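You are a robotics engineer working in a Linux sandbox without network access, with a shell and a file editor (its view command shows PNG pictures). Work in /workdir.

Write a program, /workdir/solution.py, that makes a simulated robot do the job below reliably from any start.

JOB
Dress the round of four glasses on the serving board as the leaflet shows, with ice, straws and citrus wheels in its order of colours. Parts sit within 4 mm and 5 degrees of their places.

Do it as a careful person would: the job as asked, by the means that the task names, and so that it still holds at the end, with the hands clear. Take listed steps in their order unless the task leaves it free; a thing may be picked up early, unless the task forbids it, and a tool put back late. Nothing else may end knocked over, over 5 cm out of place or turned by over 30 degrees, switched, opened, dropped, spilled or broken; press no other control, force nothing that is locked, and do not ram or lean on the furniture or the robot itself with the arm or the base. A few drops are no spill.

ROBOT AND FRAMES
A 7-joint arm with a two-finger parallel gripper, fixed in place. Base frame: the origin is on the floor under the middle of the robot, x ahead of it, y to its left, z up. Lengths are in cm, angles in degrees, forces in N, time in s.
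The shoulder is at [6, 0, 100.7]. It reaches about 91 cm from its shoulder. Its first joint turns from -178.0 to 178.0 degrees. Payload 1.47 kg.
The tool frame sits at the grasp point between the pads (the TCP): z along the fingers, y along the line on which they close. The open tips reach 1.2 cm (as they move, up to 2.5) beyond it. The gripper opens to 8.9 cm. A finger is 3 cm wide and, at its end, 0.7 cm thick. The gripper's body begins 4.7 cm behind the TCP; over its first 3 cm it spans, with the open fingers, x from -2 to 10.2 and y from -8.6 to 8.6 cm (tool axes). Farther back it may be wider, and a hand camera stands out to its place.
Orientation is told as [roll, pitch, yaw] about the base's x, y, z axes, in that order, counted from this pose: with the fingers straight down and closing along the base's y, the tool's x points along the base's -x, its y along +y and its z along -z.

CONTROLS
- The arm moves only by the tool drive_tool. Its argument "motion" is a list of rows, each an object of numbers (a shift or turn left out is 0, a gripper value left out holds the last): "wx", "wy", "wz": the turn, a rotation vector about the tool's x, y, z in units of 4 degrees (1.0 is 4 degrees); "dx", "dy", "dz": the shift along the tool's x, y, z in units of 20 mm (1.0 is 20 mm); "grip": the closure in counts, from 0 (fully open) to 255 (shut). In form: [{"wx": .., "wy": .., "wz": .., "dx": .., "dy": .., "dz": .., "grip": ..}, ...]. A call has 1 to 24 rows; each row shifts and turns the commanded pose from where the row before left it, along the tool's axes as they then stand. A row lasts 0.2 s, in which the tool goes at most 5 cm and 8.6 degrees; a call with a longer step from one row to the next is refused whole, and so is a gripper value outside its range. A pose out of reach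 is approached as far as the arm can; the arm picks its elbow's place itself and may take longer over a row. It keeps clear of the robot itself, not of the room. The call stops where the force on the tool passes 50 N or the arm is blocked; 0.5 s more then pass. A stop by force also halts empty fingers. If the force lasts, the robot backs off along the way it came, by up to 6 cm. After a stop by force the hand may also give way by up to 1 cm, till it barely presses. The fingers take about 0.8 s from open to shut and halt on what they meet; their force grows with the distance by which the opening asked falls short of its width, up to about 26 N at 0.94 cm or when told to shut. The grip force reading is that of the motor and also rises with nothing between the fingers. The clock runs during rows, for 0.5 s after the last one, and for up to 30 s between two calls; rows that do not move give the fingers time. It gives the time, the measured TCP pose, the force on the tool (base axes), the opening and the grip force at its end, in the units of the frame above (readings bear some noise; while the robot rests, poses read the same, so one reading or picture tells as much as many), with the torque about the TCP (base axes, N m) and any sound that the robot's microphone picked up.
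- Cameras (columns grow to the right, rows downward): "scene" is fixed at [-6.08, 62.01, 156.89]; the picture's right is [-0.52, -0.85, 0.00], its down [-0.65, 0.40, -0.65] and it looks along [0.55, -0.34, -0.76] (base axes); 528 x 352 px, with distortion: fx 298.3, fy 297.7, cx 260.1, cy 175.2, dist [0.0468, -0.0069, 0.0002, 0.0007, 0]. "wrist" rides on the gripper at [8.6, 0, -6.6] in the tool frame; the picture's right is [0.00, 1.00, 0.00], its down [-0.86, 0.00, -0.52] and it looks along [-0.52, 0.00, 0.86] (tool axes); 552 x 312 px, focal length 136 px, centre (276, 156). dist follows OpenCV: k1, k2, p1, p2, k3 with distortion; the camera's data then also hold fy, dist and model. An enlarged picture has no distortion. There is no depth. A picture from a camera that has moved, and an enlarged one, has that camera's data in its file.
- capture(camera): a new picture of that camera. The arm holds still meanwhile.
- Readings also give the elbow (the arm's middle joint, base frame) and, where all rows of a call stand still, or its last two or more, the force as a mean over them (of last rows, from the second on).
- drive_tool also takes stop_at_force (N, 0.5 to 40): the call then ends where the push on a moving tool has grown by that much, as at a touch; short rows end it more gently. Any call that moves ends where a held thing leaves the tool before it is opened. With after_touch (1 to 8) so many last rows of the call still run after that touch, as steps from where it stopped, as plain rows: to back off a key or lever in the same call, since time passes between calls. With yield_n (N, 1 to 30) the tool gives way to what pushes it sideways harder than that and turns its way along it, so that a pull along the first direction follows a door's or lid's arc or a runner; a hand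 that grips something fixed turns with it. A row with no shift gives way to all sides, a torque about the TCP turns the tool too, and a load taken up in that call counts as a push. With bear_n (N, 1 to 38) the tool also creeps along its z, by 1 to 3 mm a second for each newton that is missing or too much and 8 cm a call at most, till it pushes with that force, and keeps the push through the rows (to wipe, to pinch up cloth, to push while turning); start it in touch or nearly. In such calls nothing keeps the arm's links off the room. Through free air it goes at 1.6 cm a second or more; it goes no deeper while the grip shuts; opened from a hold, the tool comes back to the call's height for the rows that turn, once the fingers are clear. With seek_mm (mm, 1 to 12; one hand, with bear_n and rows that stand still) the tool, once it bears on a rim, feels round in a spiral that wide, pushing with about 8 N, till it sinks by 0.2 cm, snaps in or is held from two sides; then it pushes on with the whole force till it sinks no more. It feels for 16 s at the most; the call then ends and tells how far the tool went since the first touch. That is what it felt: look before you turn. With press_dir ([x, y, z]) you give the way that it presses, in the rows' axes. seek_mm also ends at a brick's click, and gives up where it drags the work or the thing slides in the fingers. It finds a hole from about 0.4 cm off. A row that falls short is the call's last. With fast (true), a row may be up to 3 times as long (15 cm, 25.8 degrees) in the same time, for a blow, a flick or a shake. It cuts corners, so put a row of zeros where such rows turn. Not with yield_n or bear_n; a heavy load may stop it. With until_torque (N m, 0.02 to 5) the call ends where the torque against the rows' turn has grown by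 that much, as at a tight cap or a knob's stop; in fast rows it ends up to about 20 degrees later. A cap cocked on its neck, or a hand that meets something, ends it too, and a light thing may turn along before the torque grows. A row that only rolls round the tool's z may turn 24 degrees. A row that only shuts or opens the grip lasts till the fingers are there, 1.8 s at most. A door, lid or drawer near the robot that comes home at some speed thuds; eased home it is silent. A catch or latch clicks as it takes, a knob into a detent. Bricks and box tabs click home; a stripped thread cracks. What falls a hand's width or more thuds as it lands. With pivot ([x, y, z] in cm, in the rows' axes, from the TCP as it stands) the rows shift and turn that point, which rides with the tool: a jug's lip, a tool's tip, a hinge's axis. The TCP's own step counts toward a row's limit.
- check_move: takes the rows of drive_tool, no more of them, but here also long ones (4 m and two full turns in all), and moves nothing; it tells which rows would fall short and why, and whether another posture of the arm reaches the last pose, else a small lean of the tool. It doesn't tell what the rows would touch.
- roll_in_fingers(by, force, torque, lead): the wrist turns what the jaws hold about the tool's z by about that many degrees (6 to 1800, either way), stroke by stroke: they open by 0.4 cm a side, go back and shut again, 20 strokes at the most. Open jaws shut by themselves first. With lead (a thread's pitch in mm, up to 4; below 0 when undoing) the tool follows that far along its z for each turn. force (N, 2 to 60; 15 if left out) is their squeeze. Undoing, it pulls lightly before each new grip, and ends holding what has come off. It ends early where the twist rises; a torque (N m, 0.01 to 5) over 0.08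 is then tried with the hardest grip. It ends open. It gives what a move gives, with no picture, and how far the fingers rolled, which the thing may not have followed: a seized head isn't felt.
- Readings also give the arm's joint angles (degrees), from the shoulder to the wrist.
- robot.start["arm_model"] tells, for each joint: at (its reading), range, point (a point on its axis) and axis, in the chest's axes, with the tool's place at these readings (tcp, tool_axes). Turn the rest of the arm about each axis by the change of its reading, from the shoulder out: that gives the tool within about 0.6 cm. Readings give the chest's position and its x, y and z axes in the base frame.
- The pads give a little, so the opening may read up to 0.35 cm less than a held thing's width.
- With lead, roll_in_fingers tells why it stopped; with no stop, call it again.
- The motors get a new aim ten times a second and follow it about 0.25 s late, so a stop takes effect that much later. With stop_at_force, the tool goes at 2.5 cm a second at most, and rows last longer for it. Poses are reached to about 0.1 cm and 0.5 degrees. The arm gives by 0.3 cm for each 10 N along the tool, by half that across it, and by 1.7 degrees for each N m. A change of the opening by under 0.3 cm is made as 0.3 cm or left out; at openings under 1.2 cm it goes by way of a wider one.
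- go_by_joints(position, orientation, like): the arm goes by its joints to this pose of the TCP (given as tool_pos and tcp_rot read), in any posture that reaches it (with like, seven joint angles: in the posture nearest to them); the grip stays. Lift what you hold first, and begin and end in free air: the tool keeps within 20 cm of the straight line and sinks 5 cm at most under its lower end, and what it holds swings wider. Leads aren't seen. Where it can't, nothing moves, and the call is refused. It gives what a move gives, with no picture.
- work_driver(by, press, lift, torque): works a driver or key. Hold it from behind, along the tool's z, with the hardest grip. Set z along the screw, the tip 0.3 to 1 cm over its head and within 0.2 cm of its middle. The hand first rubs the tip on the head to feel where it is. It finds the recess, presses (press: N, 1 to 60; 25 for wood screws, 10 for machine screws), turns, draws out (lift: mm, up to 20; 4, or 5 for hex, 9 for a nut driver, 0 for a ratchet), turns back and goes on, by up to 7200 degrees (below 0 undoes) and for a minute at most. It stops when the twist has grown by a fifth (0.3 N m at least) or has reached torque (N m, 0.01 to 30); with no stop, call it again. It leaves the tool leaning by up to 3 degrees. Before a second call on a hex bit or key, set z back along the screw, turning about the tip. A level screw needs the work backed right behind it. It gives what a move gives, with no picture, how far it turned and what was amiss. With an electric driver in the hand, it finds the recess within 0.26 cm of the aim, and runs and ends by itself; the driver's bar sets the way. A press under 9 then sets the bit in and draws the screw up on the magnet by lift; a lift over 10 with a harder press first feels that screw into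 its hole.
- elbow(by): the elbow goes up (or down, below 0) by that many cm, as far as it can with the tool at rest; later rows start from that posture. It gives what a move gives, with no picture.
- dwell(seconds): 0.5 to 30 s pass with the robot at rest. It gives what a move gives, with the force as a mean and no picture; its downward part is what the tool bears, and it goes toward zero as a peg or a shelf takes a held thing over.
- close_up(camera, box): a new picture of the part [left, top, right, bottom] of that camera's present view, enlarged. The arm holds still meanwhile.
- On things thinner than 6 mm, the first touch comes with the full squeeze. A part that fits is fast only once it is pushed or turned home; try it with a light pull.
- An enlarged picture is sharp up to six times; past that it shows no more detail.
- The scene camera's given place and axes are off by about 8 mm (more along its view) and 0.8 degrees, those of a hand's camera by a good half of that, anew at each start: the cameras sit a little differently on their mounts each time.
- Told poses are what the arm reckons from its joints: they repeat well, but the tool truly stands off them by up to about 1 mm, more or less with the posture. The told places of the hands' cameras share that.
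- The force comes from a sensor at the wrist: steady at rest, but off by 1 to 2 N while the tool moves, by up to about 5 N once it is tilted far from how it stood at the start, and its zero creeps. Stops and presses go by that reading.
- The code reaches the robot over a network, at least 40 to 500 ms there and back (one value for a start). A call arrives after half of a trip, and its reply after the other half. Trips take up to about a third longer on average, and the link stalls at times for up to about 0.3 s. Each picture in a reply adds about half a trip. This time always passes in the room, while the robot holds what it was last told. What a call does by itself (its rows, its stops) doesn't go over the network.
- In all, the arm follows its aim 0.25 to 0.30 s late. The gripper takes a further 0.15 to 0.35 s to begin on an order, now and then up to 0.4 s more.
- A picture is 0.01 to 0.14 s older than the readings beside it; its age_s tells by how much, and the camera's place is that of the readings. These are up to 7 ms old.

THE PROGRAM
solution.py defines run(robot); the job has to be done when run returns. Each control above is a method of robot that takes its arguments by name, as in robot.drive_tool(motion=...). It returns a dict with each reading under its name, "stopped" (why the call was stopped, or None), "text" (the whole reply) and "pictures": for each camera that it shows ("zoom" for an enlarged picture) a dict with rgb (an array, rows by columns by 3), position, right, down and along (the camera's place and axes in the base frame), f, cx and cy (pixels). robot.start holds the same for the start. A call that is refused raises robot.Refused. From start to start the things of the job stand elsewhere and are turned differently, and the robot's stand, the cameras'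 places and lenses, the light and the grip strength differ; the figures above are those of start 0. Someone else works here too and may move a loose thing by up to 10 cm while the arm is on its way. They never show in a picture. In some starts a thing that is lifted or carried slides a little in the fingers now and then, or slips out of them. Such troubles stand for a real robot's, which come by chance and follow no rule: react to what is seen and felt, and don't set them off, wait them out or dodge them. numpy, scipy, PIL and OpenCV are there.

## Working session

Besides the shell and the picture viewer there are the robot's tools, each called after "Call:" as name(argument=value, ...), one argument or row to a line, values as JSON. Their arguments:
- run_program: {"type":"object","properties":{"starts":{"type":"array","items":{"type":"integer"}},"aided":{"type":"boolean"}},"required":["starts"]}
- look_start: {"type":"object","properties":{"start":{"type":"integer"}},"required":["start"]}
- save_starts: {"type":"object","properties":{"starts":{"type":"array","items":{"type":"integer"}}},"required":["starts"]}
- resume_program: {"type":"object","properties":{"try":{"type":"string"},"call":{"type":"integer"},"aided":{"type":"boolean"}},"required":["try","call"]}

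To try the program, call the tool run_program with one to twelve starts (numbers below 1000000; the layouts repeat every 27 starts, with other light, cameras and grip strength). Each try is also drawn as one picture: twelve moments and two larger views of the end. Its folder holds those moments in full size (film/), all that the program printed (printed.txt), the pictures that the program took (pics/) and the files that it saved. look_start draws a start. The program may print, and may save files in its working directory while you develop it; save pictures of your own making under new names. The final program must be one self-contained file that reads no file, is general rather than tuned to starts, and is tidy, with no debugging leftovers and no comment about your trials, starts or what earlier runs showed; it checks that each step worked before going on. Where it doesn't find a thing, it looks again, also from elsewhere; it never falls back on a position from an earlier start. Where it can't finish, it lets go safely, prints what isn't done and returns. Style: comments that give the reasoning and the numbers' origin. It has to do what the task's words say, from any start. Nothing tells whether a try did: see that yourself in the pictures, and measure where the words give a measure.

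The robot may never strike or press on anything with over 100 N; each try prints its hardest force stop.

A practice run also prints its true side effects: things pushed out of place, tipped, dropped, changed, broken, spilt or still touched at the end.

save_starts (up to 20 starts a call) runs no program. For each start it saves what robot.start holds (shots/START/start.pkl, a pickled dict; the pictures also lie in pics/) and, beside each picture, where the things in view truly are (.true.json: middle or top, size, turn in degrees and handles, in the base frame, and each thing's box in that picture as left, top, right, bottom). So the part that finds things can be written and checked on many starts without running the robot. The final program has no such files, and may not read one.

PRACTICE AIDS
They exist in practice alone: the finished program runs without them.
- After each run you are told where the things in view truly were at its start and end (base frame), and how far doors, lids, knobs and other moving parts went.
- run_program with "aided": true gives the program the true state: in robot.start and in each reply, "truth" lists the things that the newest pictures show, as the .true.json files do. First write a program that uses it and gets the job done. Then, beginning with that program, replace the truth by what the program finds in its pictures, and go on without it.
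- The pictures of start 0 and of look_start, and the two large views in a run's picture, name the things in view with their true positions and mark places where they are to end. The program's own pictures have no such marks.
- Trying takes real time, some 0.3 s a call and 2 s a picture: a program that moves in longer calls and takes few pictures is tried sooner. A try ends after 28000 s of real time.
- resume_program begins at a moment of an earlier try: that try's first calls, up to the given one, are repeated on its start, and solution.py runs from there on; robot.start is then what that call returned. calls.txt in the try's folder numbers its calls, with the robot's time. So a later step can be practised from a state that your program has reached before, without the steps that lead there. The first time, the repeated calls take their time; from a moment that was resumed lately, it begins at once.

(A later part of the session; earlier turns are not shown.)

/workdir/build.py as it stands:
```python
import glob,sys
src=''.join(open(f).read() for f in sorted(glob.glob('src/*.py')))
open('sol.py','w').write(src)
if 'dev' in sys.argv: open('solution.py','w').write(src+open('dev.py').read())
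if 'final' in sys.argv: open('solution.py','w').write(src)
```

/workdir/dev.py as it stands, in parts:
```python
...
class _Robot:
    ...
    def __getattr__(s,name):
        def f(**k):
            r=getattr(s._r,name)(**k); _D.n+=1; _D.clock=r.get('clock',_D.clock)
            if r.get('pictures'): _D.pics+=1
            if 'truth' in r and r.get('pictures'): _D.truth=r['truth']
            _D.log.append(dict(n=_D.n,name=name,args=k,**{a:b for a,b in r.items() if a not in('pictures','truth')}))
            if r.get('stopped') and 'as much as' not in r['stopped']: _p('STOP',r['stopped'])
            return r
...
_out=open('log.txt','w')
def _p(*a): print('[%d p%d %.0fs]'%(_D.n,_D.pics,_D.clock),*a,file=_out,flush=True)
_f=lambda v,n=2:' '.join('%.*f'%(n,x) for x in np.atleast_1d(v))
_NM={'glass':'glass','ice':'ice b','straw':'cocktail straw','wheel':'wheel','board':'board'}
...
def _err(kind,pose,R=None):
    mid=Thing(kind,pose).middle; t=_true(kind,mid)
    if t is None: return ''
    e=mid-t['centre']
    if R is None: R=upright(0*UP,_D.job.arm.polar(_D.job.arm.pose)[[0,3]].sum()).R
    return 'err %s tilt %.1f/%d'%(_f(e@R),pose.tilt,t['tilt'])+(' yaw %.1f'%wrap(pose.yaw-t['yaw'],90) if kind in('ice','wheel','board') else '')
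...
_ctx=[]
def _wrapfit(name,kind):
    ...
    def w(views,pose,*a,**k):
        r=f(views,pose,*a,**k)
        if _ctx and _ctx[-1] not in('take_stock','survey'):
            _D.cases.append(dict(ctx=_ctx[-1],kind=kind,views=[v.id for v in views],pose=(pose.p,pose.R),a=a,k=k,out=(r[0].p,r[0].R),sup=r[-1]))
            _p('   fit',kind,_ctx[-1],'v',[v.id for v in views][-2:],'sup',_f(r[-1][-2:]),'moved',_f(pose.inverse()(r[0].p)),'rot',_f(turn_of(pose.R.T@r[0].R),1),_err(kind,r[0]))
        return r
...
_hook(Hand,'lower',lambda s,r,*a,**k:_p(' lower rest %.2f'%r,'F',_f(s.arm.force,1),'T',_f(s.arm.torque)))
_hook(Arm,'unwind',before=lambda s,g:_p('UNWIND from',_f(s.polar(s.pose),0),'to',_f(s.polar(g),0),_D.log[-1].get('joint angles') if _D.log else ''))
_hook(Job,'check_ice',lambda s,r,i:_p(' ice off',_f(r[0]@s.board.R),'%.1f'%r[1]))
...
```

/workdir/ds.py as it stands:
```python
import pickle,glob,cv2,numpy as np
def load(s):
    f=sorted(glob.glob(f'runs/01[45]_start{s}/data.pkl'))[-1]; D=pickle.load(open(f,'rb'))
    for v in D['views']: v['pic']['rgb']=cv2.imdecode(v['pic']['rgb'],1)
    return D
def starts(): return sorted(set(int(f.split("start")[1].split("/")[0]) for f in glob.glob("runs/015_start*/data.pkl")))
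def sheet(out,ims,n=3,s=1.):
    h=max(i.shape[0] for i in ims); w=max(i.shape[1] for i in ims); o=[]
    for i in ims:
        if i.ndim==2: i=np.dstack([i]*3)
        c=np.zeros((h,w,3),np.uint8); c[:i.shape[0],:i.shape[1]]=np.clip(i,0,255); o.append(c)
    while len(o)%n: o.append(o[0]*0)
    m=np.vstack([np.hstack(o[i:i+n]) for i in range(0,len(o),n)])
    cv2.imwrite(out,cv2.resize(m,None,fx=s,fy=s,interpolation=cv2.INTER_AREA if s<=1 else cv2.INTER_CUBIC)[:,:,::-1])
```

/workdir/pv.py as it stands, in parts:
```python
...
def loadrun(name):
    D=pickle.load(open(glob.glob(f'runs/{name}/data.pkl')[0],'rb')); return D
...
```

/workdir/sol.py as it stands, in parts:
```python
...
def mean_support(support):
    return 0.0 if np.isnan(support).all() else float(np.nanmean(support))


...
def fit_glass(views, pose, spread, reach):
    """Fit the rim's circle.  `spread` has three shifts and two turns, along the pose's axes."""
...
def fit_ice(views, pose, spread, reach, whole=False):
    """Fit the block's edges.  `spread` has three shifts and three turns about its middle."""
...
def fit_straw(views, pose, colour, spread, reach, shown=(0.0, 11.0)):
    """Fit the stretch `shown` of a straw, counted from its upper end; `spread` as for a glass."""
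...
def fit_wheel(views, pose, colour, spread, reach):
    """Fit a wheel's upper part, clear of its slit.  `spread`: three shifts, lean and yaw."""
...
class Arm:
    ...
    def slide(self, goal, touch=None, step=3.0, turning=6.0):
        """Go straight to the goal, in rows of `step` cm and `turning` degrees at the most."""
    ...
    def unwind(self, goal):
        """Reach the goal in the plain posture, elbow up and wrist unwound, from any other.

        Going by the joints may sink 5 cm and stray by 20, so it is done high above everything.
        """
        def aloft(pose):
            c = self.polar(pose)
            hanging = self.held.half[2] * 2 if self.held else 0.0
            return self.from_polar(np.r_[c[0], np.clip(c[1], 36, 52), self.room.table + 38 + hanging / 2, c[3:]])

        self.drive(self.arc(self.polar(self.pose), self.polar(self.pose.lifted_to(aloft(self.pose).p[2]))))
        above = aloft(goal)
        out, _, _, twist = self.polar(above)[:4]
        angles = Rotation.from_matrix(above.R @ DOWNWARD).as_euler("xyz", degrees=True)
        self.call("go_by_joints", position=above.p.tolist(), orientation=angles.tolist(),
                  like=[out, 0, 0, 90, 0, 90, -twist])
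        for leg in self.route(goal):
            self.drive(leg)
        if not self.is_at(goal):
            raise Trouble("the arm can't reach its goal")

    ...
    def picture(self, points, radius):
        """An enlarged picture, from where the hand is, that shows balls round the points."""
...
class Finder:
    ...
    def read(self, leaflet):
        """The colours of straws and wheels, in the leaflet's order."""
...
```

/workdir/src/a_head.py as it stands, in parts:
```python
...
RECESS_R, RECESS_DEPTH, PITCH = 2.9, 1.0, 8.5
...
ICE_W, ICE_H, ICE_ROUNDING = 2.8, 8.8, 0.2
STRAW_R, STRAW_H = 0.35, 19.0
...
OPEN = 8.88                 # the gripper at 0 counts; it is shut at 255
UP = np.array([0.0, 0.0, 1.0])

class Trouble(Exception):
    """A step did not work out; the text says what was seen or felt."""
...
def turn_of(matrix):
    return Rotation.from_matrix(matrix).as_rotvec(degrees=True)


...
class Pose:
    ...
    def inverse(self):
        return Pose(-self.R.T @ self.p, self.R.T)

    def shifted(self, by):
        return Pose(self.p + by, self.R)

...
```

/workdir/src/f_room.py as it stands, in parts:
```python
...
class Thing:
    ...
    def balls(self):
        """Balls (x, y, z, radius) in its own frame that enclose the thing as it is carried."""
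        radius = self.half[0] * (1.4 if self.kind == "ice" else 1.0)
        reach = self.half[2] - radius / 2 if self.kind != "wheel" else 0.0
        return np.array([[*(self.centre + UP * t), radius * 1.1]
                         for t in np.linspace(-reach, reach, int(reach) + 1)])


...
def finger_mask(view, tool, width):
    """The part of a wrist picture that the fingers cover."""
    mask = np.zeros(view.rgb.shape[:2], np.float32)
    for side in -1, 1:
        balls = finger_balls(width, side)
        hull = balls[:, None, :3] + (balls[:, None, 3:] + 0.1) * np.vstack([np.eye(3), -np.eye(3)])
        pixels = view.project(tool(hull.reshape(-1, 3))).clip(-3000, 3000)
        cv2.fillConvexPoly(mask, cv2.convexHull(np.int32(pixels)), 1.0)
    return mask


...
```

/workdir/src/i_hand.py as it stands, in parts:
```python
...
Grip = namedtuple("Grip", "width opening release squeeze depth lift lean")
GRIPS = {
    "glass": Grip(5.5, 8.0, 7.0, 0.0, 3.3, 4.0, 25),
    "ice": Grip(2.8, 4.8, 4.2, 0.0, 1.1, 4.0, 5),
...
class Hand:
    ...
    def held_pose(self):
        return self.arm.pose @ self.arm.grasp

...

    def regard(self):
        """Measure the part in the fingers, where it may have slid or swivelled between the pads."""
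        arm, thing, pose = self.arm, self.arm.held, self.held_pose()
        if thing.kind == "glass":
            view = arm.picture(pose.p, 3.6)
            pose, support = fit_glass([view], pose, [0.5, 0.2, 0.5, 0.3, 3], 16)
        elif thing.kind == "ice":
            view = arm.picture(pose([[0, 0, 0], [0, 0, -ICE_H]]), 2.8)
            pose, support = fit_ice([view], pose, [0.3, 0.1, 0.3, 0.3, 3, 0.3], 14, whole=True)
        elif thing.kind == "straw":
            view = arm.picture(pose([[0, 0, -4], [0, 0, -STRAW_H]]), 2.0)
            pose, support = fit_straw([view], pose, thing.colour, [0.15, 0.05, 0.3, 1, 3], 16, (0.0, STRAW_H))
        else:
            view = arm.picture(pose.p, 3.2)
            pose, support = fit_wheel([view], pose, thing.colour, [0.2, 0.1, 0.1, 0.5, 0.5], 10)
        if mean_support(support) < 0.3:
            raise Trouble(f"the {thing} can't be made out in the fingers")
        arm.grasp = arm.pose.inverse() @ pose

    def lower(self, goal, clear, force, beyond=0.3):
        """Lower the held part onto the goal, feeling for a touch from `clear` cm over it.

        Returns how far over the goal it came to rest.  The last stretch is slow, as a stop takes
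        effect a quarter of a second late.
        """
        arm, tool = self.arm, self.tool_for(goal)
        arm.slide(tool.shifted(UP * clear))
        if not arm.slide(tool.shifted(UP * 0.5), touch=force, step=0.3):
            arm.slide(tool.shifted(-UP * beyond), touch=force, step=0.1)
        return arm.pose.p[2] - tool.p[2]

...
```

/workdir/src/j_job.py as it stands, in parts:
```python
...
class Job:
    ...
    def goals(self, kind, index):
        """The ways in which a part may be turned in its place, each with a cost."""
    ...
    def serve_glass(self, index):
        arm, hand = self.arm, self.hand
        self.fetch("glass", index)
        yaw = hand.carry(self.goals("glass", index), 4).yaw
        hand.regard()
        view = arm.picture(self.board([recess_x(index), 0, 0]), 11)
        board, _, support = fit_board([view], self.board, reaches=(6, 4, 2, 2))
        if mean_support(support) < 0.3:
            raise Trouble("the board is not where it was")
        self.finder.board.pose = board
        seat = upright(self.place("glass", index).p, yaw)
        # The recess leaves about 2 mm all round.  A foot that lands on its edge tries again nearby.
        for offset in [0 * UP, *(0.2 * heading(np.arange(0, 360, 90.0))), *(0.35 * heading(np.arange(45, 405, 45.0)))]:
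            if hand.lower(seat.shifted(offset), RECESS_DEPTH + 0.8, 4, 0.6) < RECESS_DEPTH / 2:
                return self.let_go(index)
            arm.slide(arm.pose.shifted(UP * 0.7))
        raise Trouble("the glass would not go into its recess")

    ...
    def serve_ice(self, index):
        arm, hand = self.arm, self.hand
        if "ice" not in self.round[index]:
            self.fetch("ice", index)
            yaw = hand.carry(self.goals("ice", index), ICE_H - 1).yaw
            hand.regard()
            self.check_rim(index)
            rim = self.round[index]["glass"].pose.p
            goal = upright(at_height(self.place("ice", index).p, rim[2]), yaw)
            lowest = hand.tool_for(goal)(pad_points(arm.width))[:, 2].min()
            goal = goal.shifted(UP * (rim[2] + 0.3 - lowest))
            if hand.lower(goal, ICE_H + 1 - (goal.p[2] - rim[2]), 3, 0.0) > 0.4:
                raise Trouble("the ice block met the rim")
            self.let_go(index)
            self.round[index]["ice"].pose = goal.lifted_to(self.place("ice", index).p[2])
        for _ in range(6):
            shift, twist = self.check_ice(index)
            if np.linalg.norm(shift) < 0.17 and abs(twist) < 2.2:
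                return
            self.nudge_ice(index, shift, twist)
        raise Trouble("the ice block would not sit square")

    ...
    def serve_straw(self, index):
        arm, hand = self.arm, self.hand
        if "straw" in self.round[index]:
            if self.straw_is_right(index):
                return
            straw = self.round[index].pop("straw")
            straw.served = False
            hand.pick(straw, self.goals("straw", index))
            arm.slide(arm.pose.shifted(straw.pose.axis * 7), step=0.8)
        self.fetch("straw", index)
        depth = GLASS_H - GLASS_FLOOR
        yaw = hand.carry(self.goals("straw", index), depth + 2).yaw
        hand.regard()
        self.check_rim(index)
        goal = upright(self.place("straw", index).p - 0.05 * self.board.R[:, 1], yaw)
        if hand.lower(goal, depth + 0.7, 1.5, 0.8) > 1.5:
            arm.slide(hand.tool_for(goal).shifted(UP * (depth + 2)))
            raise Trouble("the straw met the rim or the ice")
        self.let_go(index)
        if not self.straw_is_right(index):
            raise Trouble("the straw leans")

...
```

View /workdir/v/a.png

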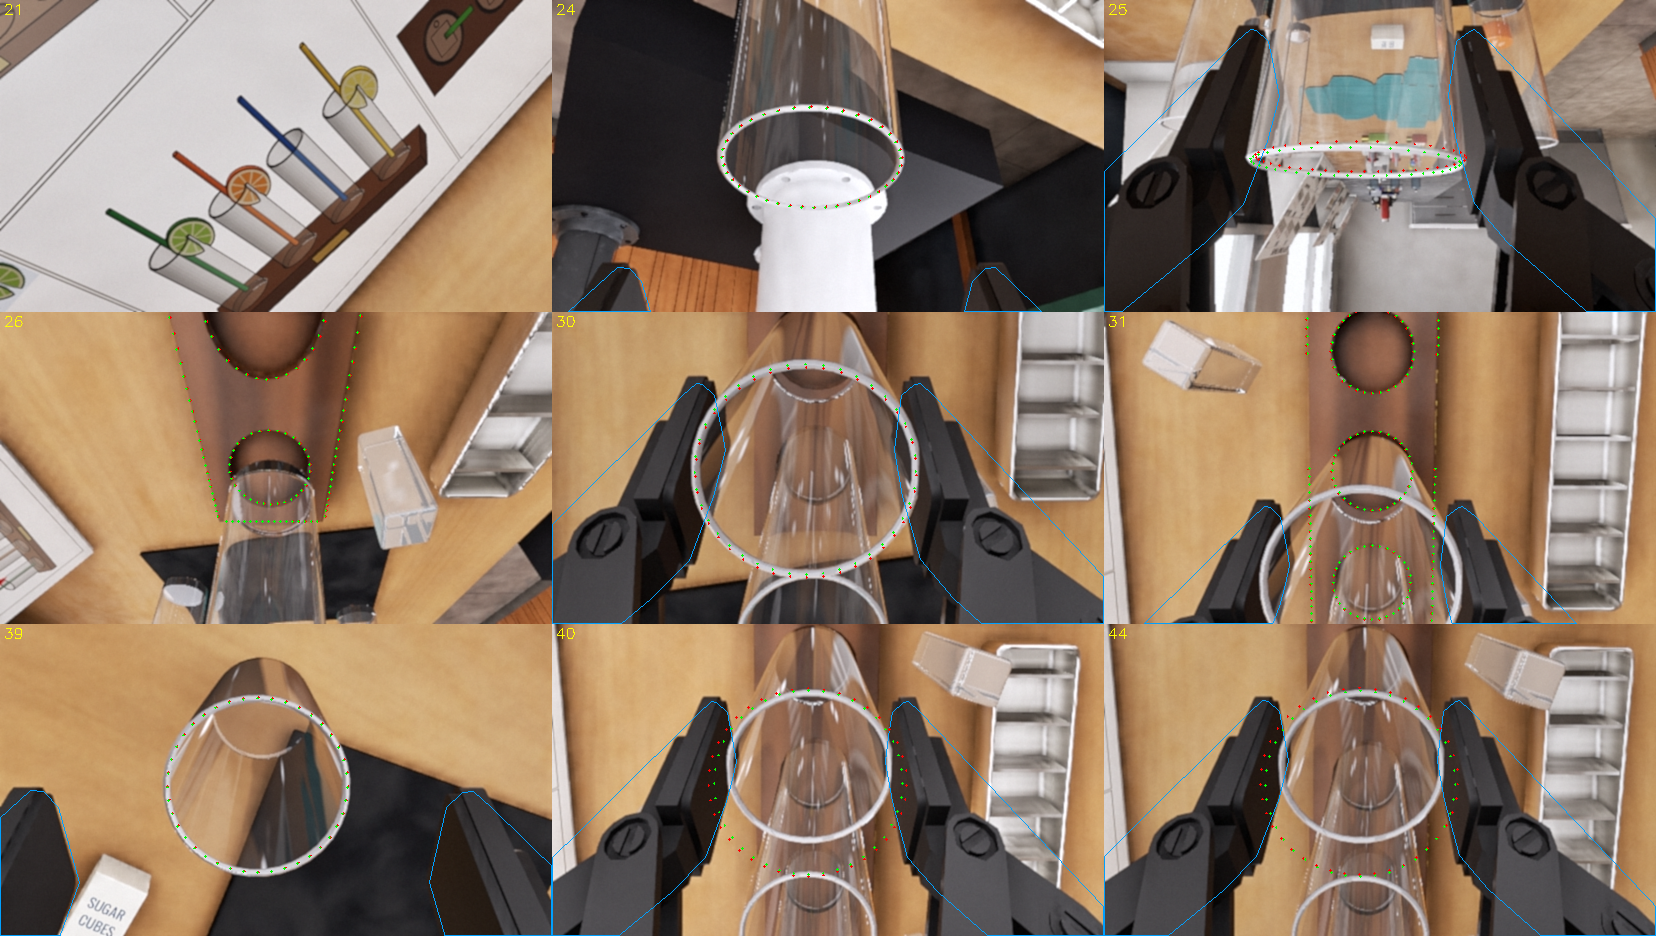

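```bash
cd /workdir; python - <<'E'
s=open('src/i_hand.py').read()
a=s.index("    def regard("); b=s.index("    def lower(")
s=s[:a]+'''    def regard(self):
        """Measure the part in the fingers, where it may have slid or swivelled between the pads."""
        arm, thing, pose = self.arm, self.arm.held, self.held_pose()
        length = {"ice": ICE_H, "straw": STRAW_H}.get(thing.kind, 0.0)
        view = arm.picture(pose([[0, 0, 0], [0, 0, -length - SLIDE]]), 3.2 if length == 0 else 2.2)

        def fit(guess):
            if thing.kind == "glass":
                return fit_glass([view], guess, [0.5, 0.2, 0.5, 0.3, 5], 16)
            if thing.kind == "ice":
                return fit_ice([view], guess, [0.3, 0.1, 0.3, 0.3, 3, 0.3], 12, whole=True)
            if thing.kind == "straw":
                return fit_straw([view], guess, thing.colour, [0.15, 0.05, 0.3, 1, 3], 16, (0.0, STRAW_H))
            return fit_wheel([view], guess, thing.colour, [0.2, 0.1, 0.2, 0.5, 0.5], 10)

        fits = []
        for slid in np.arange(0, SLIDE + 0.1, 0.5):
            found, support = fit(pose.shifted(-UP * slid))
            fits.append((mean_support(support) - 0.05 * (slid > 0), found))
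        support, pose = max(fits, key=lambda entry: entry[0])
        if support < 0.3:
            raise Trouble(f"the {thing} can't be made out in the fingers")
        arm.grasp = arm.pose.inverse() @ pose

'''+s[b:]
s=s.replace("Grip(5.5, 8.0, 7.0, 0.0, 3.3, 4.0, 25)","Grip(5.5, 8.0, 7.0, 0.0, 4.8, 4.0, 25)")
open('src/i_hand.py','w').write(s)
s=open('src/f_room.py').read()
s=s.replace('''        """Balls (x, y, z, radius) in its own frame that enclose the thing as it is carried."""
        radius = self.half[0] * (1.4 if self.kind == "ice" else 1.0)
        reach = self.half[2] - radius / 2 if self.kind != "wheel" else 0.0
        return np.array([[*(self.centre + UP * t), radius * 1.1]
                         for t in np.linspace(-reach, reach, int(reach) + 1)])''','''        """Balls (x, y, z, radius) in its own frame that enclose it as it is carried, and may slide."""
        radius = self.half[0] * (1.5 if self.kind == "ice" else 1.1)
        reach = self.half[2] - radius
        return np.array([[*(self.centre + UP * t), radius]
                         for t in np.linspace(-reach - SLIDE, reach, int(reach) + 3)])''')
s=s.replace("(balls[:, None, 3:] + 0.1) * np.vstack([np.eye(3), -np.eye(3)])","np.vstack([np.eye(3), -np.eye(3)]) * (balls[:, None, 3:] + [0.35, 0.05, 0.25])")
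open('src/f_room.py','w').write(s)
s=open('src/a_head.py').read()
s=s.replace("UP = np.array","SLIDE = 2.5                 # how far a carried part may slide in the fingers and still be held\nUP = np.array")
open('src/a_head.py','w').write(s)
s=open('src/j_job.py').read()
s=s.replace('self.goals("glass", index), 4).yaw','self.goals("glass", index), RECESS_DEPTH + SLIDE + 2).yaw')
s=s.replace('self.goals("ice", index), ICE_H - 1).yaw','self.goals("ice", index), ICE_H + 1).yaw')
s=s.replace('depth + 2).yaw','depth + SLIDE + 1).yaw')
open('src/j_job.py','w').write(s)
s=open('dev.py').read()
s=s.replace("            _p('   fit',kind,_ctx[-1],","            _last.append((np.nanmean(np.r_[r[-1],0]),kind,_ctx[-1],[v.id for v in views][-2:],r[-1][-2:],pose,r[0]))\n            if 0: _p('   fit',kind,_ctx[-1],")
s=s.replace("def _p(*a): print(","_last=[]\ndef _p(*a):\n    if _last: _flush()\n    print(")
s=s.replace("_f=lambda","""def _flush():
    L=_last[:]; del _last[:]; best={}
    for e in L:
        k=(e[1],e[2],tuple(e[3]))
        if k not in best: best[k]=e
        elif e[0]>best[k][0]+.01: best[k]=e[:5]+(best[k][5],)+e[6:]
    for _,kind,ctx,ids,sup,p0,p1 in best.values():
        _p('   fit',kind,ctx,ids,'sup',_f(sup),'mv',_f(p0.inverse()(p1.p)),'rot',_f(turn_of(p0.R.T@p1.R),1),_err(kind,p1))
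_f=lambda""")
s=s.replace("        def f(**k):\n","        def f(**k):\n            if _last: _flush()\n")
open('dev.py','w').write(s)
E
python build.py dev
```

```text
(no output)
```

Call:
run_program(
  starts=[2,0],
  aided=true,
)

```text
start 2: the program ran to its end; ended at 622 s after 413 calls; force stops 0; side effects: none; picture: runs/017_start2/film.png
truly, at the start (base frame, cm): serving board middle [50.0, -7.5, 75.1], turned -90.0 degrees; collins glass middle [62.1, 37.9, 81.0], turned -44.0 degrees; long ice block middle [60.1, -10.5, 78.4], turned 148.0 degrees; cocktail straw middle [50.0, -38.0, 84.3], turned 91.0 degrees; lime wheel middle [53.9, -31.0, 78.4], turned -89.0 degrees; collins glass middle [28.4, 12.8, 80.7], turned 94.0 degrees; long ice block middle [42.0, 4.7, 78.4], turned 104.0 degrees; cocktail straw middle [38.0, -38.2, 84.3], turned 91.0 degrees; orange wheel middle [39.9, -31.2, 78.4], turned -89.0 degrees; collins glass middle [38.0, 29.4, 81.3], turned -79.0 degrees; long ice block middle [41.0, -20.9, 78.4], turned 72.0 degrees; cocktail straw middle [56.0, -38.0, 84.3], turned 91.0 degrees; collins glass middle [61.3, 22.7, 81.3], turned -57.0 degrees; long ice block middle [46.0, -44.7, 78.4], turned 167.0 degrees; cocktail straw middle [44.0, -38.1, 84.3], turned 91.0 degrees; lemon wheel middle [46.9, -31.1, 78.4], turned -89.0 degrees
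truly, at the end (base frame, cm): serving board middle [50.0, -7.5, 75.1], turned -90.0 degrees; collins glass middle [50.0, -20.2, 81.9], turned -146.0 degrees; cocktail straw middle [50.0, -38.0, 84.3], turned 91.0 degrees; lime wheel middle [53.9, -31.0, 78.4], turned -89.0 degrees; collins glass middle [50.1, 5.4, 81.9], turned -27.0 degrees; cocktail straw middle [38.0, -38.2, 84.3], turned 91.0 degrees; orange wheel middle [39.9, -31.2, 78.4], turned -89.0 degrees; collins glass middle [50.0, -3.2, 81.9], turned 86.0 degrees; cocktail straw middle [56.0, -38.0, 84.3], turned 91.0 degrees; collins glass middle [49.9, -11.7, 81.9], turned -116.0 degrees; cocktail straw middle [44.0, -38.1, 84.3], turned 91.0 degrees; lemon wheel middle [46.9, -31.1, 78.4], turned -89.0 degrees; garnish stand middle [46.9, -34.1, 77.0], turned -89.0 degrees; ice rack middle [34.5, -7.5, 75.5], turned -90.0 degrees
Glass 1: the green straw is no longer where it was measured.
Glass 1: the green straw is no longer where it was measured.
Glass 1: the green straw is no longer where it was measured.
Glass 1: the green straw is no longer where it was measured.
Glass 1: the green straw is no longer where it was measured.
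calls 413 pics 93 clock 622 real 435

start 0: the program ran to its end; ended at 668 s after 393 calls; force stops 0; side effects: none; picture: runs/017_start0/film.png
truly, at the start (base frame, cm): serving board middle [47.2, 31.5, 75.1], turned -46.0 degrees; collins glass middle [12.3, 45.2, 81.1], turned -6.0 degrees; long ice block middle [15.9, 52.8, 79.0], turned 130.0 degrees; cocktail straw middle [72.7, 6.3, 84.3], turned 130.0 degrees; lime wheel middle [71.2, 14.3, 78.4], turned -50.0 degrees; collins glass middle [41.9, 67.3, 80.7], turned -169.0 degrees; long ice block middle [52.8, 8.1, 78.4], turned -148.0 degrees; cocktail straw middle [63.5, -1.4, 84.3], turned 130.0 degrees; orange wheel middle [60.5, 5.2, 78.4], turned -50.0 degrees; collins glass middle [52.7, 47.3, 80.7], turned 20.0 degrees; long ice block middle [27.3, 27.0, 78.4], turned -151.0 degrees; cocktail straw middle [77.3, 10.2, 84.3], turned 130.0 degrees; collins glass middle [29.2, 53.9, 81.3], turned 107.0 degrees; long ice block middle [60.8, 29.9, 78.4], turned 140.0 degrees; cocktail straw middle [68.1, 2.4, 84.3], turned 130.0 degrees; lemon wheel middle [65.9, 9.7, 78.4], turned -50.0 degrees
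truly, at the end (base frame, cm): serving board middle [47.2, 31.5, 75.1], turned -46.0 degrees; collins glass middle [38.4, 40.6, 81.9], turned -67.0 degrees; cocktail straw middle [72.7, 6.3, 84.3], turned 130.0 degrees; lime wheel middle [71.2, 14.3, 78.4], turned -50.0 degrees; collins glass middle [56.1, 22.4, 81.9], turned 70.0 degrees; cocktail straw middle [63.5, -1.4, 84.3], turned 130.0 degrees; orange wheel middle [60.5, 5.2, 78.4], turned -50.0 degrees; collins glass middle [50.3, 28.3, 81.9], turned -100.0 degrees; long ice block middle [38.4, 40.4, 80.8], turned 133.0 degrees; cocktail straw middle [77.3, 10.2, 84.3], turned 130.0 degrees; collins glass middle [44.3, 34.6, 81.9], turned 46.0 degrees; cocktail straw middle [68.1, 2.4, 84.3], turned 130.0 degrees; lemon wheel middle [65.9, 9.7, 78.4], turned -50.0 degrees; garnish stand middle [67.8, 7.4, 77.0], turned -50.0 degrees
Glass 1: the green straw is no longer where it was measured.
Glass 1: the green straw is no longer where it was measured.
Glass 1: the green straw is no longer where it was measured.
Glass 1: the green straw is no longer where it was measured.
Glass 1: the green straw is no longer where it was measured.
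calls 393 pics 93 clock 668 real 444
```

```bash
cd /workdir; grep -n -A200 "serve_glass 3" runs/017_start2/log.txt | cut -d' ' -f2- | cut -c1-150 | head -75
```

```text
p39 250s] == serve_glass 3
p41 258s]    fit glass measure [41, 42] sup 1.00 1.00 mv -0.11 0.02 -0.02 rot -7.7 1.3 -0.0 err 0.02 -0.06 -0.02 tilt 7.8/7
p41 258s]  choose glass polar 34 68 85 -18 -7 22 cost 0.00
p42 262s]    fit glass pick [43] sup 0.98 mv 0.01 -0.00 -0.00 rot 0.0 0.0 0.0 err 0.04 -0.05 -0.02 tilt 7.8/7
p42 271s]  picked w 5.48
p42 280s]  carried polar -24 48 92 -66 0 25
p43 280s]    fit glass regard [44] sup 1.00 mv -0.11 0.04 -0.03 rot -0.1 -0.1 -0.0 err -0.00 0.05 -0.07 tilt 0.1/0
p44 280s]    fit board serve_glass [45] sup 0.37 mv -0.00 -0.13 -0.00 rot 0.0 0.0 0.4 err 0.01 -0.17 -0.11 tilt 0.0/0 yaw 0.5
p44 286s]  lower rest 0.12 F 0.7 -1.2 -1.4 T 0.06 0.01 -0.02
p44 290s] == serve_ice 0
p46 299s]    fit ice measure [46, 47] sup 0.78 0.72 mv -0.03 0.01 -0.12 rot 0.0 0.0 -0.2 err 0.03 -0.05 0.05 tilt 0.0/0 yaw 0.4
p46 299s]  choose ice polar 7 36 84 7 0 5 cost 0.75
p47 305s]    fit ice pick [48] sup 0.50 mv -0.09 -0.02 -0.00 rot 0.0 -0.0 0.2 err -0.03 -0.04 0.05 tilt 0.0/0 yaw 0.6
p47 312s]  picked w 2.8
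p47 318s]  carried polar 7 44 102 84 -0 5
p48 318s]    fit ice regard [49] sup 0.92 mv 0.08 -0.02 -0.08 rot -0.1 -0.6 -0.0 err 0.07 0.00 -0.02 tilt 0.3/1 yaw -0.2
p49 318s]    fit glass check_rim [50] sup 0.75 mv -0.12 0.08 -0.01 rot 0.0 -0.0 -0.0 err 0.05 -0.05 0.04 tilt 0.1/0
p49 328s]  lower rest 0.00 F 0.2 -0.1 -0.6 T 0.01 0.04 0.01
p51 339s]    fit glass check_ice [51, 52] sup 0.97 0.97 mv 0.06 0.00 -0.05 rot 0.0 0.0 0.0 err 0.11 -0.01 -0.01 tilt 0.0/0
p51 339s]    fit ice check_ice [51, 52] sup 0.86 0.61 mv 0.00 -0.05 0.08 rot 0.0 0.0 0.7 err 0.07 0.01 -0.03 tilt 0.0/0 yaw 0.2
p51 339s]  ice off 0.00 -0.05 0.00 -0.6
p51 339s] == serve_ice 1
p53 346s]    fit ice measure [53, 54] sup 0.92 0.94 mv -0.03 -0.02 -0.11 rot -0.0 -0.0 0.4 err 0.03 0.04 0.05 tilt 0.0/0 yaw 0.7
p53 346s]  choose ice polar -31 41 84 104 -0 15 cost 0.01
p54 355s]    fit ice pick [55] sup 0.97 mv 0.03 0.06 0.00 rot -0.0 0.0 -0.3 err 0.05 0.01 0.05 tilt 0.0/0 yaw 0.3
p54 362s]  picked w 2.8
p54 372s]  carried polar -4 44 102 -85 -0 15
p55 372s]    fit ice regard [56] sup 0.80 mv 0.13 0.02 0.10 rot -0.1 0.4 0.0 err 0.19 -0.02 0.14 tilt 0.7/0 yaw -0.5
p56 372s]    fit glass check_rim [57] sup 0.72 mv -0.03 0.08 0.00 rot 0.0 -0.0 -0.0 err 0.03 0.05 0.01 tilt 0.3/0
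p56 382s]  lower rest -0.00 F 0.5 -0.6 -1.1 T 0.07 0.07 -0.03
p58 392s]    fit glass check_ice [58, 59] sup 1.00 1.00 mv 0.01 0.02 -0.04 rot 0.0 0.0 0.0 err 0.10 0.02 -0.02 tilt 0.0/0
p58 392s]    fit ice check_ice [58, 59] sup 0.33 0.78 mv 0.17 -0.24 0.10 rot 0.0 -0.0 0.3 err 0.06 0.04 -0.01 tilt 0.0/0 yaw -0.2
p58 392s]  ice off -0.17 0.24 0.00 -0.3
p60 414s]    fit glass check_ice [60, 61] sup 1.00 1.00 mv 0.01 0.02 -0.00 rot 0.0 0.0 0.0 err 0.10 0.04 -0.02 tilt 0.0/0
p60 414s]    fit ice check_ice [60, 61] sup 0.83 0.50 mv -0.01 0.01 0.08 rot -0.0 -0.0 0.2 err 0.11 0.05 -0.03 tilt 0.0/0 yaw -0.3
p60 414s]  ice off 0.01 -0.01 0.00 -0.2
p60 414s] == serve_ice 2
p62 420s]    fit ice measure [62, 63] sup 0.94 0.75 mv 0.04 0.03 -0.05 rot -0.0 0.0 0.2 err 0.07 -0.01 0.01 tilt 0.0/0 yaw 0.2
p62 420s]  choose ice polar -11 55 84 -21 -0 -0 cost 0.00
p63 425s]    fit ice pick [64] sup 0.43 mv -0.06 -0.00 -0.00 rot -0.0 -0.0 -2.0 err 0.01 0.02 0.01 tilt 0.0/0 yaw -1.8
p63 432s]  picked w 2.8
p63 437s]  carried polar -15 45 102 15 0 0
p64 437s]    fit ice regard [65] sup 0.78 mv 0.33 0.08 0.20 rot 0.1 1.0 0.0 err 0.27 -0.05 0.23 tilt 1.0/1 yaw 0.1
p65 437s]    fit glass check_rim [66] sup 0.73 mv -0.02 0.03 -0.01 rot 0.0 0.0 0.0 err -0.02 -0.01 0.04 tilt 0.3/0
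p65 447s]  lower rest 0.03 F 0.5 0.0 -0.9 T 0.00 0.08 -0.02
p67 455s]    fit glass check_ice [67, 68] sup 1.00 1.00 mv 0.04 -0.01 -0.06 rot -0.0 0.0 -0.0 err 0.05 -0.04 -0.02 tilt 0.0/0
p67 455s]    fit ice check_ice [67, 68] sup 0.64 0.72 mv 0.10 0.01 0.03 rot -0.0 0.0 -29.2 err 0.12 0.09 -0.08 tilt 0.0/0 yaw 0.3
p67 455s]  ice off 0.01 -0.10 0.00 29.2
p69 482s]    fit glass check_ice [69, 70] sup 1.00 1.00 mv -0.00 0.00 0.01 rot 0.0 -0.0 -0.0 err 0.05 -0.04 -0.01 tilt 0.0/0
p69 482s]    fit ice check_ice [69, 70] sup 0.78 0.56 mv 0.03 -0.15 0.17 rot 0.0 0.0 0.1 err -0.03 -0.00 0.06 tilt 0.0/0 yaw -0.3
p69 482s]  ice off -0.15 -0.03 0.00 -0.1
p69 482s] == serve_ice 3
p71 490s]    fit ice measure [71, 72] sup 0.91 0.89 mv 0.04 -0.00 -0.12 rot 0.0 -0.0 0.1 err 0.08 0.02 0.01 tilt 0.0/0 yaw 0.2
p71 490s]  choose ice polar -48 60 84 35 0 -0 cost 0.00
p71 494s] UNWIND from -50 59 96 29 -0 4 to -48 60 96 35 0 -0 [-175.2, -55.9, 92.5, 89.2, 59.5, 86.1, -62.2]
p72 504s]    fit ice pick [73] sup 0.72 mv -0.06 0.00 0.00 rot 0.0 -0.0 -0.7 err 0.02 -0.03 0.02 tilt 0.0/0 yaw -0.4
p72 511s]  picked w 2.8
p72 517s]  carried polar -25 48 102 -65 0 -0
p73 517s]    fit ice regard [74] sup 0.91 mv 0.60 -0.03 0.33 rot 0.2 2.7 -0.0 err 0.38 0.04 0.42 tilt 2.8/0 yaw -0.5
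p74 517s]    fit glass check_rim [75] sup 0.75 mv 0.01 0.07 -0.00 rot -0.0 0.0 0.0 err 0.07 0.09 0.06 tilt 0.0/0
p74 528s]  lower rest -0.05 F 0.5 -0.2 -0.6 T 0.02 0.08 -0.03
p76 536s]    fit glass check_ice [76, 77] sup 1.00 1.00 mv -0.04 0.01 -0.04 rot 0.0 -0.0 0.0 err 0.07 -0.03 0.02 tilt 0.0/0
p76 536s]    fit ice check_ice [76, 77] sup 0.53 0.72 mv -0.06 0.13 0.09 rot -0.0 0.0 10.6 err -0.01 -0.00 -0.02 tilt 0.0/0 yaw 0.1
p76 536s]  ice off 0.06 -0.13 0.00 -10.6
p78 558s]    fit glass check_ice [78, 79] sup 1.00 1.00 mv 0.01 0.00 -0.00 rot -0.0 0.0 0.0 err 0.08 -0.02 0.02 tilt 0.0/0
p78 558s]    fit ice check_ice [78, 79] sup 0.81 0.58 mv 0.01 -0.05 0.14 rot -0.0 0.0 0.1 err -0.00 0.03 0.03 tilt 0.0/0 yaw -0.4
p78 558s]  ice off -0.01 0.05 0.00 -0.1
p78 558s] == serve_straw 0
p80 564s]    fit straw measure [80, 81] sup 0.92 0.98 mv -0.03 -0.08 -0.03 rot 0.1 0.2 -0.0 err 0.04 -0.26 -0.22 tilt 1.3/0
p80 564s]  choose green straw polar -41 58 94 -4 -1 15 cost 0.00
p81 570s]    fit straw pick [82] sup 0.31 mv -0.06 0.11 -0.00 rot 0.0 -0.0 -0.0 err -0.00 -0.15 -0.22 tilt 1.3/0
p81 570s] TROUBLE in pick the green straw is no longer where it was measured
p81 573s] == serve_straw 0
p83 577s]    fit straw measure [83, 84] sup 0.94 0.96 mv -0.00 -0.00 -0.02 rot -0.1 0.0 0.0 err 0.03 -0.28 -0.23 tilt 1.4/0
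p83 577s]  choose green straw polar -41 58 94 -4 -1 15 cost 0.00
```

```bash
cd /workdir; python pv.py 017_start2 48 49 56 64 65 74 80 81 82; python - <<'E'
from pv import *
D=loadrun('017_start2'); prev=None
for l in D['log'][:330]:
    if l['name'] in('elbow','go_by_joints') : print(l['n'],l['name'],l['args'].get('by'),prev['joint angles'],'->',l['joint angles'],np.round(np.subtract(l['elbow'],prev['elbow']),1) if prev else '') if prev else 0
    if 'joint angles' in l: prev=l
print([(l['n'],round(l['joint angles'][2])) for l in D['log'][:330:8] if 'joint angles' in l])
E
```

```text
2 go_by_joints None [-41.1, -11.9, 20.6, 103.5, 4.1, 87.5, 159.0] -> [-11.3, -10.5, 1.4, 103.0, 0.1, 87.4, -0.2] [-0.4 -2.   0.1]
9 elbow 2.310536747280537 [-27.2, -25.4, 64.1, 125.7, -27.5, 71.9, 103.6] -> [-5.5, -14.0, 47.6, 124.6, -38.3, 78.6, 112.6] [ 3.9 -4.8  1.8]
17 elbow 8.720994445590392 [27.4, -56.6, -47.2, 133.5, -13.6, 85.4, -75.5] -> [-25.1, -32.7, -14.4, 133.3, 16.1, 86.2, -109.0] [ 7.2 17.5  8.3]
34 elbow 32.51280841695552 [-72.8, -107.1, 49.7, 140.9, 39.9, 96.1, 34.4] -> [-61.3, -93.3, 53.4, 142.4, 30.5, 86.6, 45.9] [-5.6 -1.1  6.8]
38 elbow 2.7271557341630768 [-144.8, -32.5, 111.9, 79.2, 30.2, 87.0, -22.1] -> [-167.1, -20.0, 148.0, 80.6, 10.6, 81.5, -10.4] [-2.5 -5.7  2.4]
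42 elbow 13.862611511049963 [-155.7, 68.8, 127.4, 143.3, -10.7, 75.3, -67.3] -> [-172.3, 52.2, 135.6, 143.3, 7.2, 74.6, -85.5] [1.9 8.1 7.3]
49 elbow 3.597109110335623 [-164.3, 31.3, 114.7, 110.3, -39.5, 61.7, 26.7] -> [-170.9, 25.1, 117.1, 111.1, -31.7, 57.9, 21.7] [2.2 2.  1.3]
52 elbow 2.385109551186247 [-150.7, 25.7, 116.4, 110.5, -32.5, 58.9, 22.3] -> [-160.2, 19.6, 121.8, 111.2, -23.8, 55.6, 16.5] [1.7 2.7 1.1]
55 elbow 1.0060952660693943 [-145.4, 17.7, 124.6, 111.5, -20.8, 54.7, 14.3] -> [-158.8, 13.5, 135.1, 111.9, -13.5, 53.1, 9.3] [0.8 2.4 0.6]
67 elbow 1.0 [-93.1, 36.0, 159.0, 117.7, -12.7, 95.0, 15.0] -> [-103.8, 33.8, 165.3, 117.7, -8.3, 94.1, 9.9] [-2.8  1.2  0.6]
70 elbow 2.0913956689472144 [-109.3, 39.7, 151.5, 117.1, -18.4, 97.5, 21.7] -> [-135.4, 33.7, 166.4, 117.9, -7.8, 94.0, 8.9] [-5.1  5.8  1.7]
73 elbow 1.8771615371294672 [-141.2, 38.7, 152.3, 116.8, -17.2, 97.6, 20.7] -> [-164.4, 33.6, 165.6, 117.5, -8.0, 94.5, 9.5] [-1.3  6.6  1.4]
76 elbow 4.889697704845645 [-149.7, 48.2, 143.6, 116.0, -27.6, 103.3, 33.5] -> [-167.9, 40.2, 150.8, 117.1, -18.8, 97.7, 22.5] [0.4 6.6 2.6]
79 elbow 10.257874327119751 [-158.0, 62.1, 141.1, 113.9, -38.9, 114.9, 48.7] -> [-173.4, 51.9, 142.2, 115.5, -31.0, 106.3, 37.7] [1.  6.4 4. ]
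86 elbow 4.144830271194806 [-110.3, 45.7, 141.1, 133.7, -18.5, 97.9, 33.3] -> [-145.7, 33.8, 165.1, 134.6, -4.7, 93.1, 13.8] [-6.  10.2  3.8]
90 elbow 1.0924845455272845 [-105.5, 36.0, 156.9, 134.3, -11.3, 94.6, 8.5] -> [-116.1, 34.0, 164.6, 134.5, -7.7, 93.6, 3.5] [-2.5  1.9  0.6]
111 elbow 1.3962841337457945 [-112.9, 33.1, 148.5, 141.3, -18.4, 59.8, 4.1] -> [-129.6, 29.3, 162.5, 141.8, -8.2, 57.6, -4.4] [-2.9  3.6  1. ]
122 elbow 5.411469908573366 [-65.4, 35.8, 99.9, 140.4, -18.8, 38.9, -57.2] -> [-89.8, 10.8, 123.8, 140.1, 23.1, 39.9, -88.3] [-7.1 10.2  5. ]
147 elbow 2.0603006190281974 [-104.3, -30.5, 126.6, 109.2, 3.9, 37.9, 56.6] -> [-125.4, -22.3, 150.8, 108.7, -17.2, 39.3, 70.8] [ 2.6 -4.9  1.7]
171 elbow 1.4541089637002216 [-113.2, -39.2, 143.3, 89.3, 11.5, 40.4, 16.1] -> [-123.5, -35.5, 156.9, 89.5, -2.0, 39.8, 24.1] [ 1.9 -2.5  1. ]
185 elbow 5.52902090287364 [-117.3, 48.2, 135.0, 139.0, -25.6, 83.1, 71.2] -> [-156.3, 32.7, 163.2, 140.4, -3.9, 76.0, 48.5] [-4.4 12.9  5.1]
189 elbow 2.373914052974399 [-124.7, 39.0, 145.1, 138.9, -24.1, 82.2, -19.2] -> [-148.6, 32.4, 163.5, 139.9, -12.9, 77.5, -31.0] [-2.9  6.9  1.9]
211 elbow 1.0373306622908558 [-139.9, 29.6, 150.1, 141.4, -21.6, 58.3, 36.2] -> [-153.0, 26.8, 161.5, 141.8, -14.3, 56.3, 30.0] [-0.8  3.3  0.7]
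214 elbow 1.7360558559206396 [-131.0, 32.2, 143.5, 141.4, -20.0, 57.8, -1.9] -> [-150.0, 27.3, 159.9, 142.1, -8.4, 55.3, -11.3] [-1.5  5.   1.3]
217 elbow 3.8359944017055057 [-151.3, 41.6, 136.8, 140.6, -28.0, 73.1, 12.6] -> [-170.5, 33.1, 151.6, 141.4, -15.9, 68.3, 1.6] [1.2 6.6 2.7]
221 elbow 4.014777941102537 [-163.9, 42.2, 136.1, 140.2, -29.2, 74.1, 39.6] -> [-172.9, 37.4, 142.5, 140.8, -23.2, 71.0, 34.0] [1.2 3.2 1.6]
229 elbow 15.623995553011 [-122.3, 63.3, 98.1, 129.6, -50.1, 73.3, -69.3] -> [-134.5, 10.3, 98.1, 133.6, 4.9, 52.7, -111.6] [ 9.9 17.7 15.2]
244 elbow 2.7085429405015446 [-125.0, 34.3, 136.0, 135.5, -25.1, 71.2, 28.4] -> [-155.5, 24.9, 160.5, 136.4, -9.2, 66.4, 14.4] [-1.7  8.3  2.4]
248 elbow 1.7577402325467375 [-145.0, 30.8, 141.1, 135.6, -20.1, 69.5, 11.2] -> [-164.3, 25.4, 156.9, 136.1, -10.4, 66.9, 2.6] [0.2 5.1 1.2]
259 elbow 1.5116221306614648 [-148.2, 29.9, 143.7, 136.2, -18.5, 68.6, 10.2] -> [-164.7, 25.4, 157.2, 136.3, -10.3, 66.6, 2.7] [0.3 4.3 1. ]
262 elbow 1.0 [-143.2, 27.2, 150.2, 136.1, -14.6, 67.7, 19.5] -> [-156.7, 24.6, 161.6, 136.3, -8.4, 66.4, 13.9] [-0.5  3.1  0.6]
276 elbow 1.440203972021152 [-150.6, -27.7, 133.3, 104.6, 23.8, 57.8, 7.0] -> [-165.3, -22.7, 151.0, 105.2, 13.4, 55.3, 13.9] [-0.8 -3.4  1. ]
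291 elbow 2.515819325228108 [-152.4, 34.1, 136.9, 140.0, -26.7, 59.5, 15.3] -> [-161.3, 30.1, 144.1, 140.3, -20.2, 57.4, 10.0] [0.7 2.9 1.1]
295 elbow 1.590614379225812 [-146.6, 31.1, 143.2, 140.5, -24.2, 58.4, 25.7] -> [-161.9, 26.9, 156.2, 141.1, -15.0, 55.7, 18.2] [-0.   4.2  1. ]
306 elbow 2.486882742729108 [-152.8, 34.1, 137.5, 140.4, -27.0, 59.0, 15.8] -> [-162.0, 30.0, 145.0, 140.6, -20.4, 56.9, 10.4] [0.6 3.  1.1]
309 elbow 1.505678588343443 [-146.7, 30.6, 143.1, 140.1, -23.5, 58.5, 25.3] -> [-163.0, 26.3, 156.9, 140.8, -13.9, 55.7, 17.3] [0.  4.3 1. ]
320 go_by_joints None [-175.4, -54.1, 93.2, 88.1, 57.6, 86.2, -60.9] -> [-49.0, 10.1, 1.1, 79.6, -0.3, 90.5, -35.2] [-17.4  -4.4  11. ]
[(1, 21), (9, 48), (17, -14), (25, 11), (49, 117), (65, 159), (73, 166), (81, 129), (89, 157), (97, 143), (105, 132), (121, 100), (129, 135), (137, 128), (145, 130), (153, 127), (161, 148), (169, 144), (177, 114), (185, 163), (193, 141), (209, 150), (217, 152), (225, 95), (241, 144), (249, 140), (257, 144), (273, 135), (289, 137), (297, 130), (313, 110), (321, 1), (329, -1)]
```

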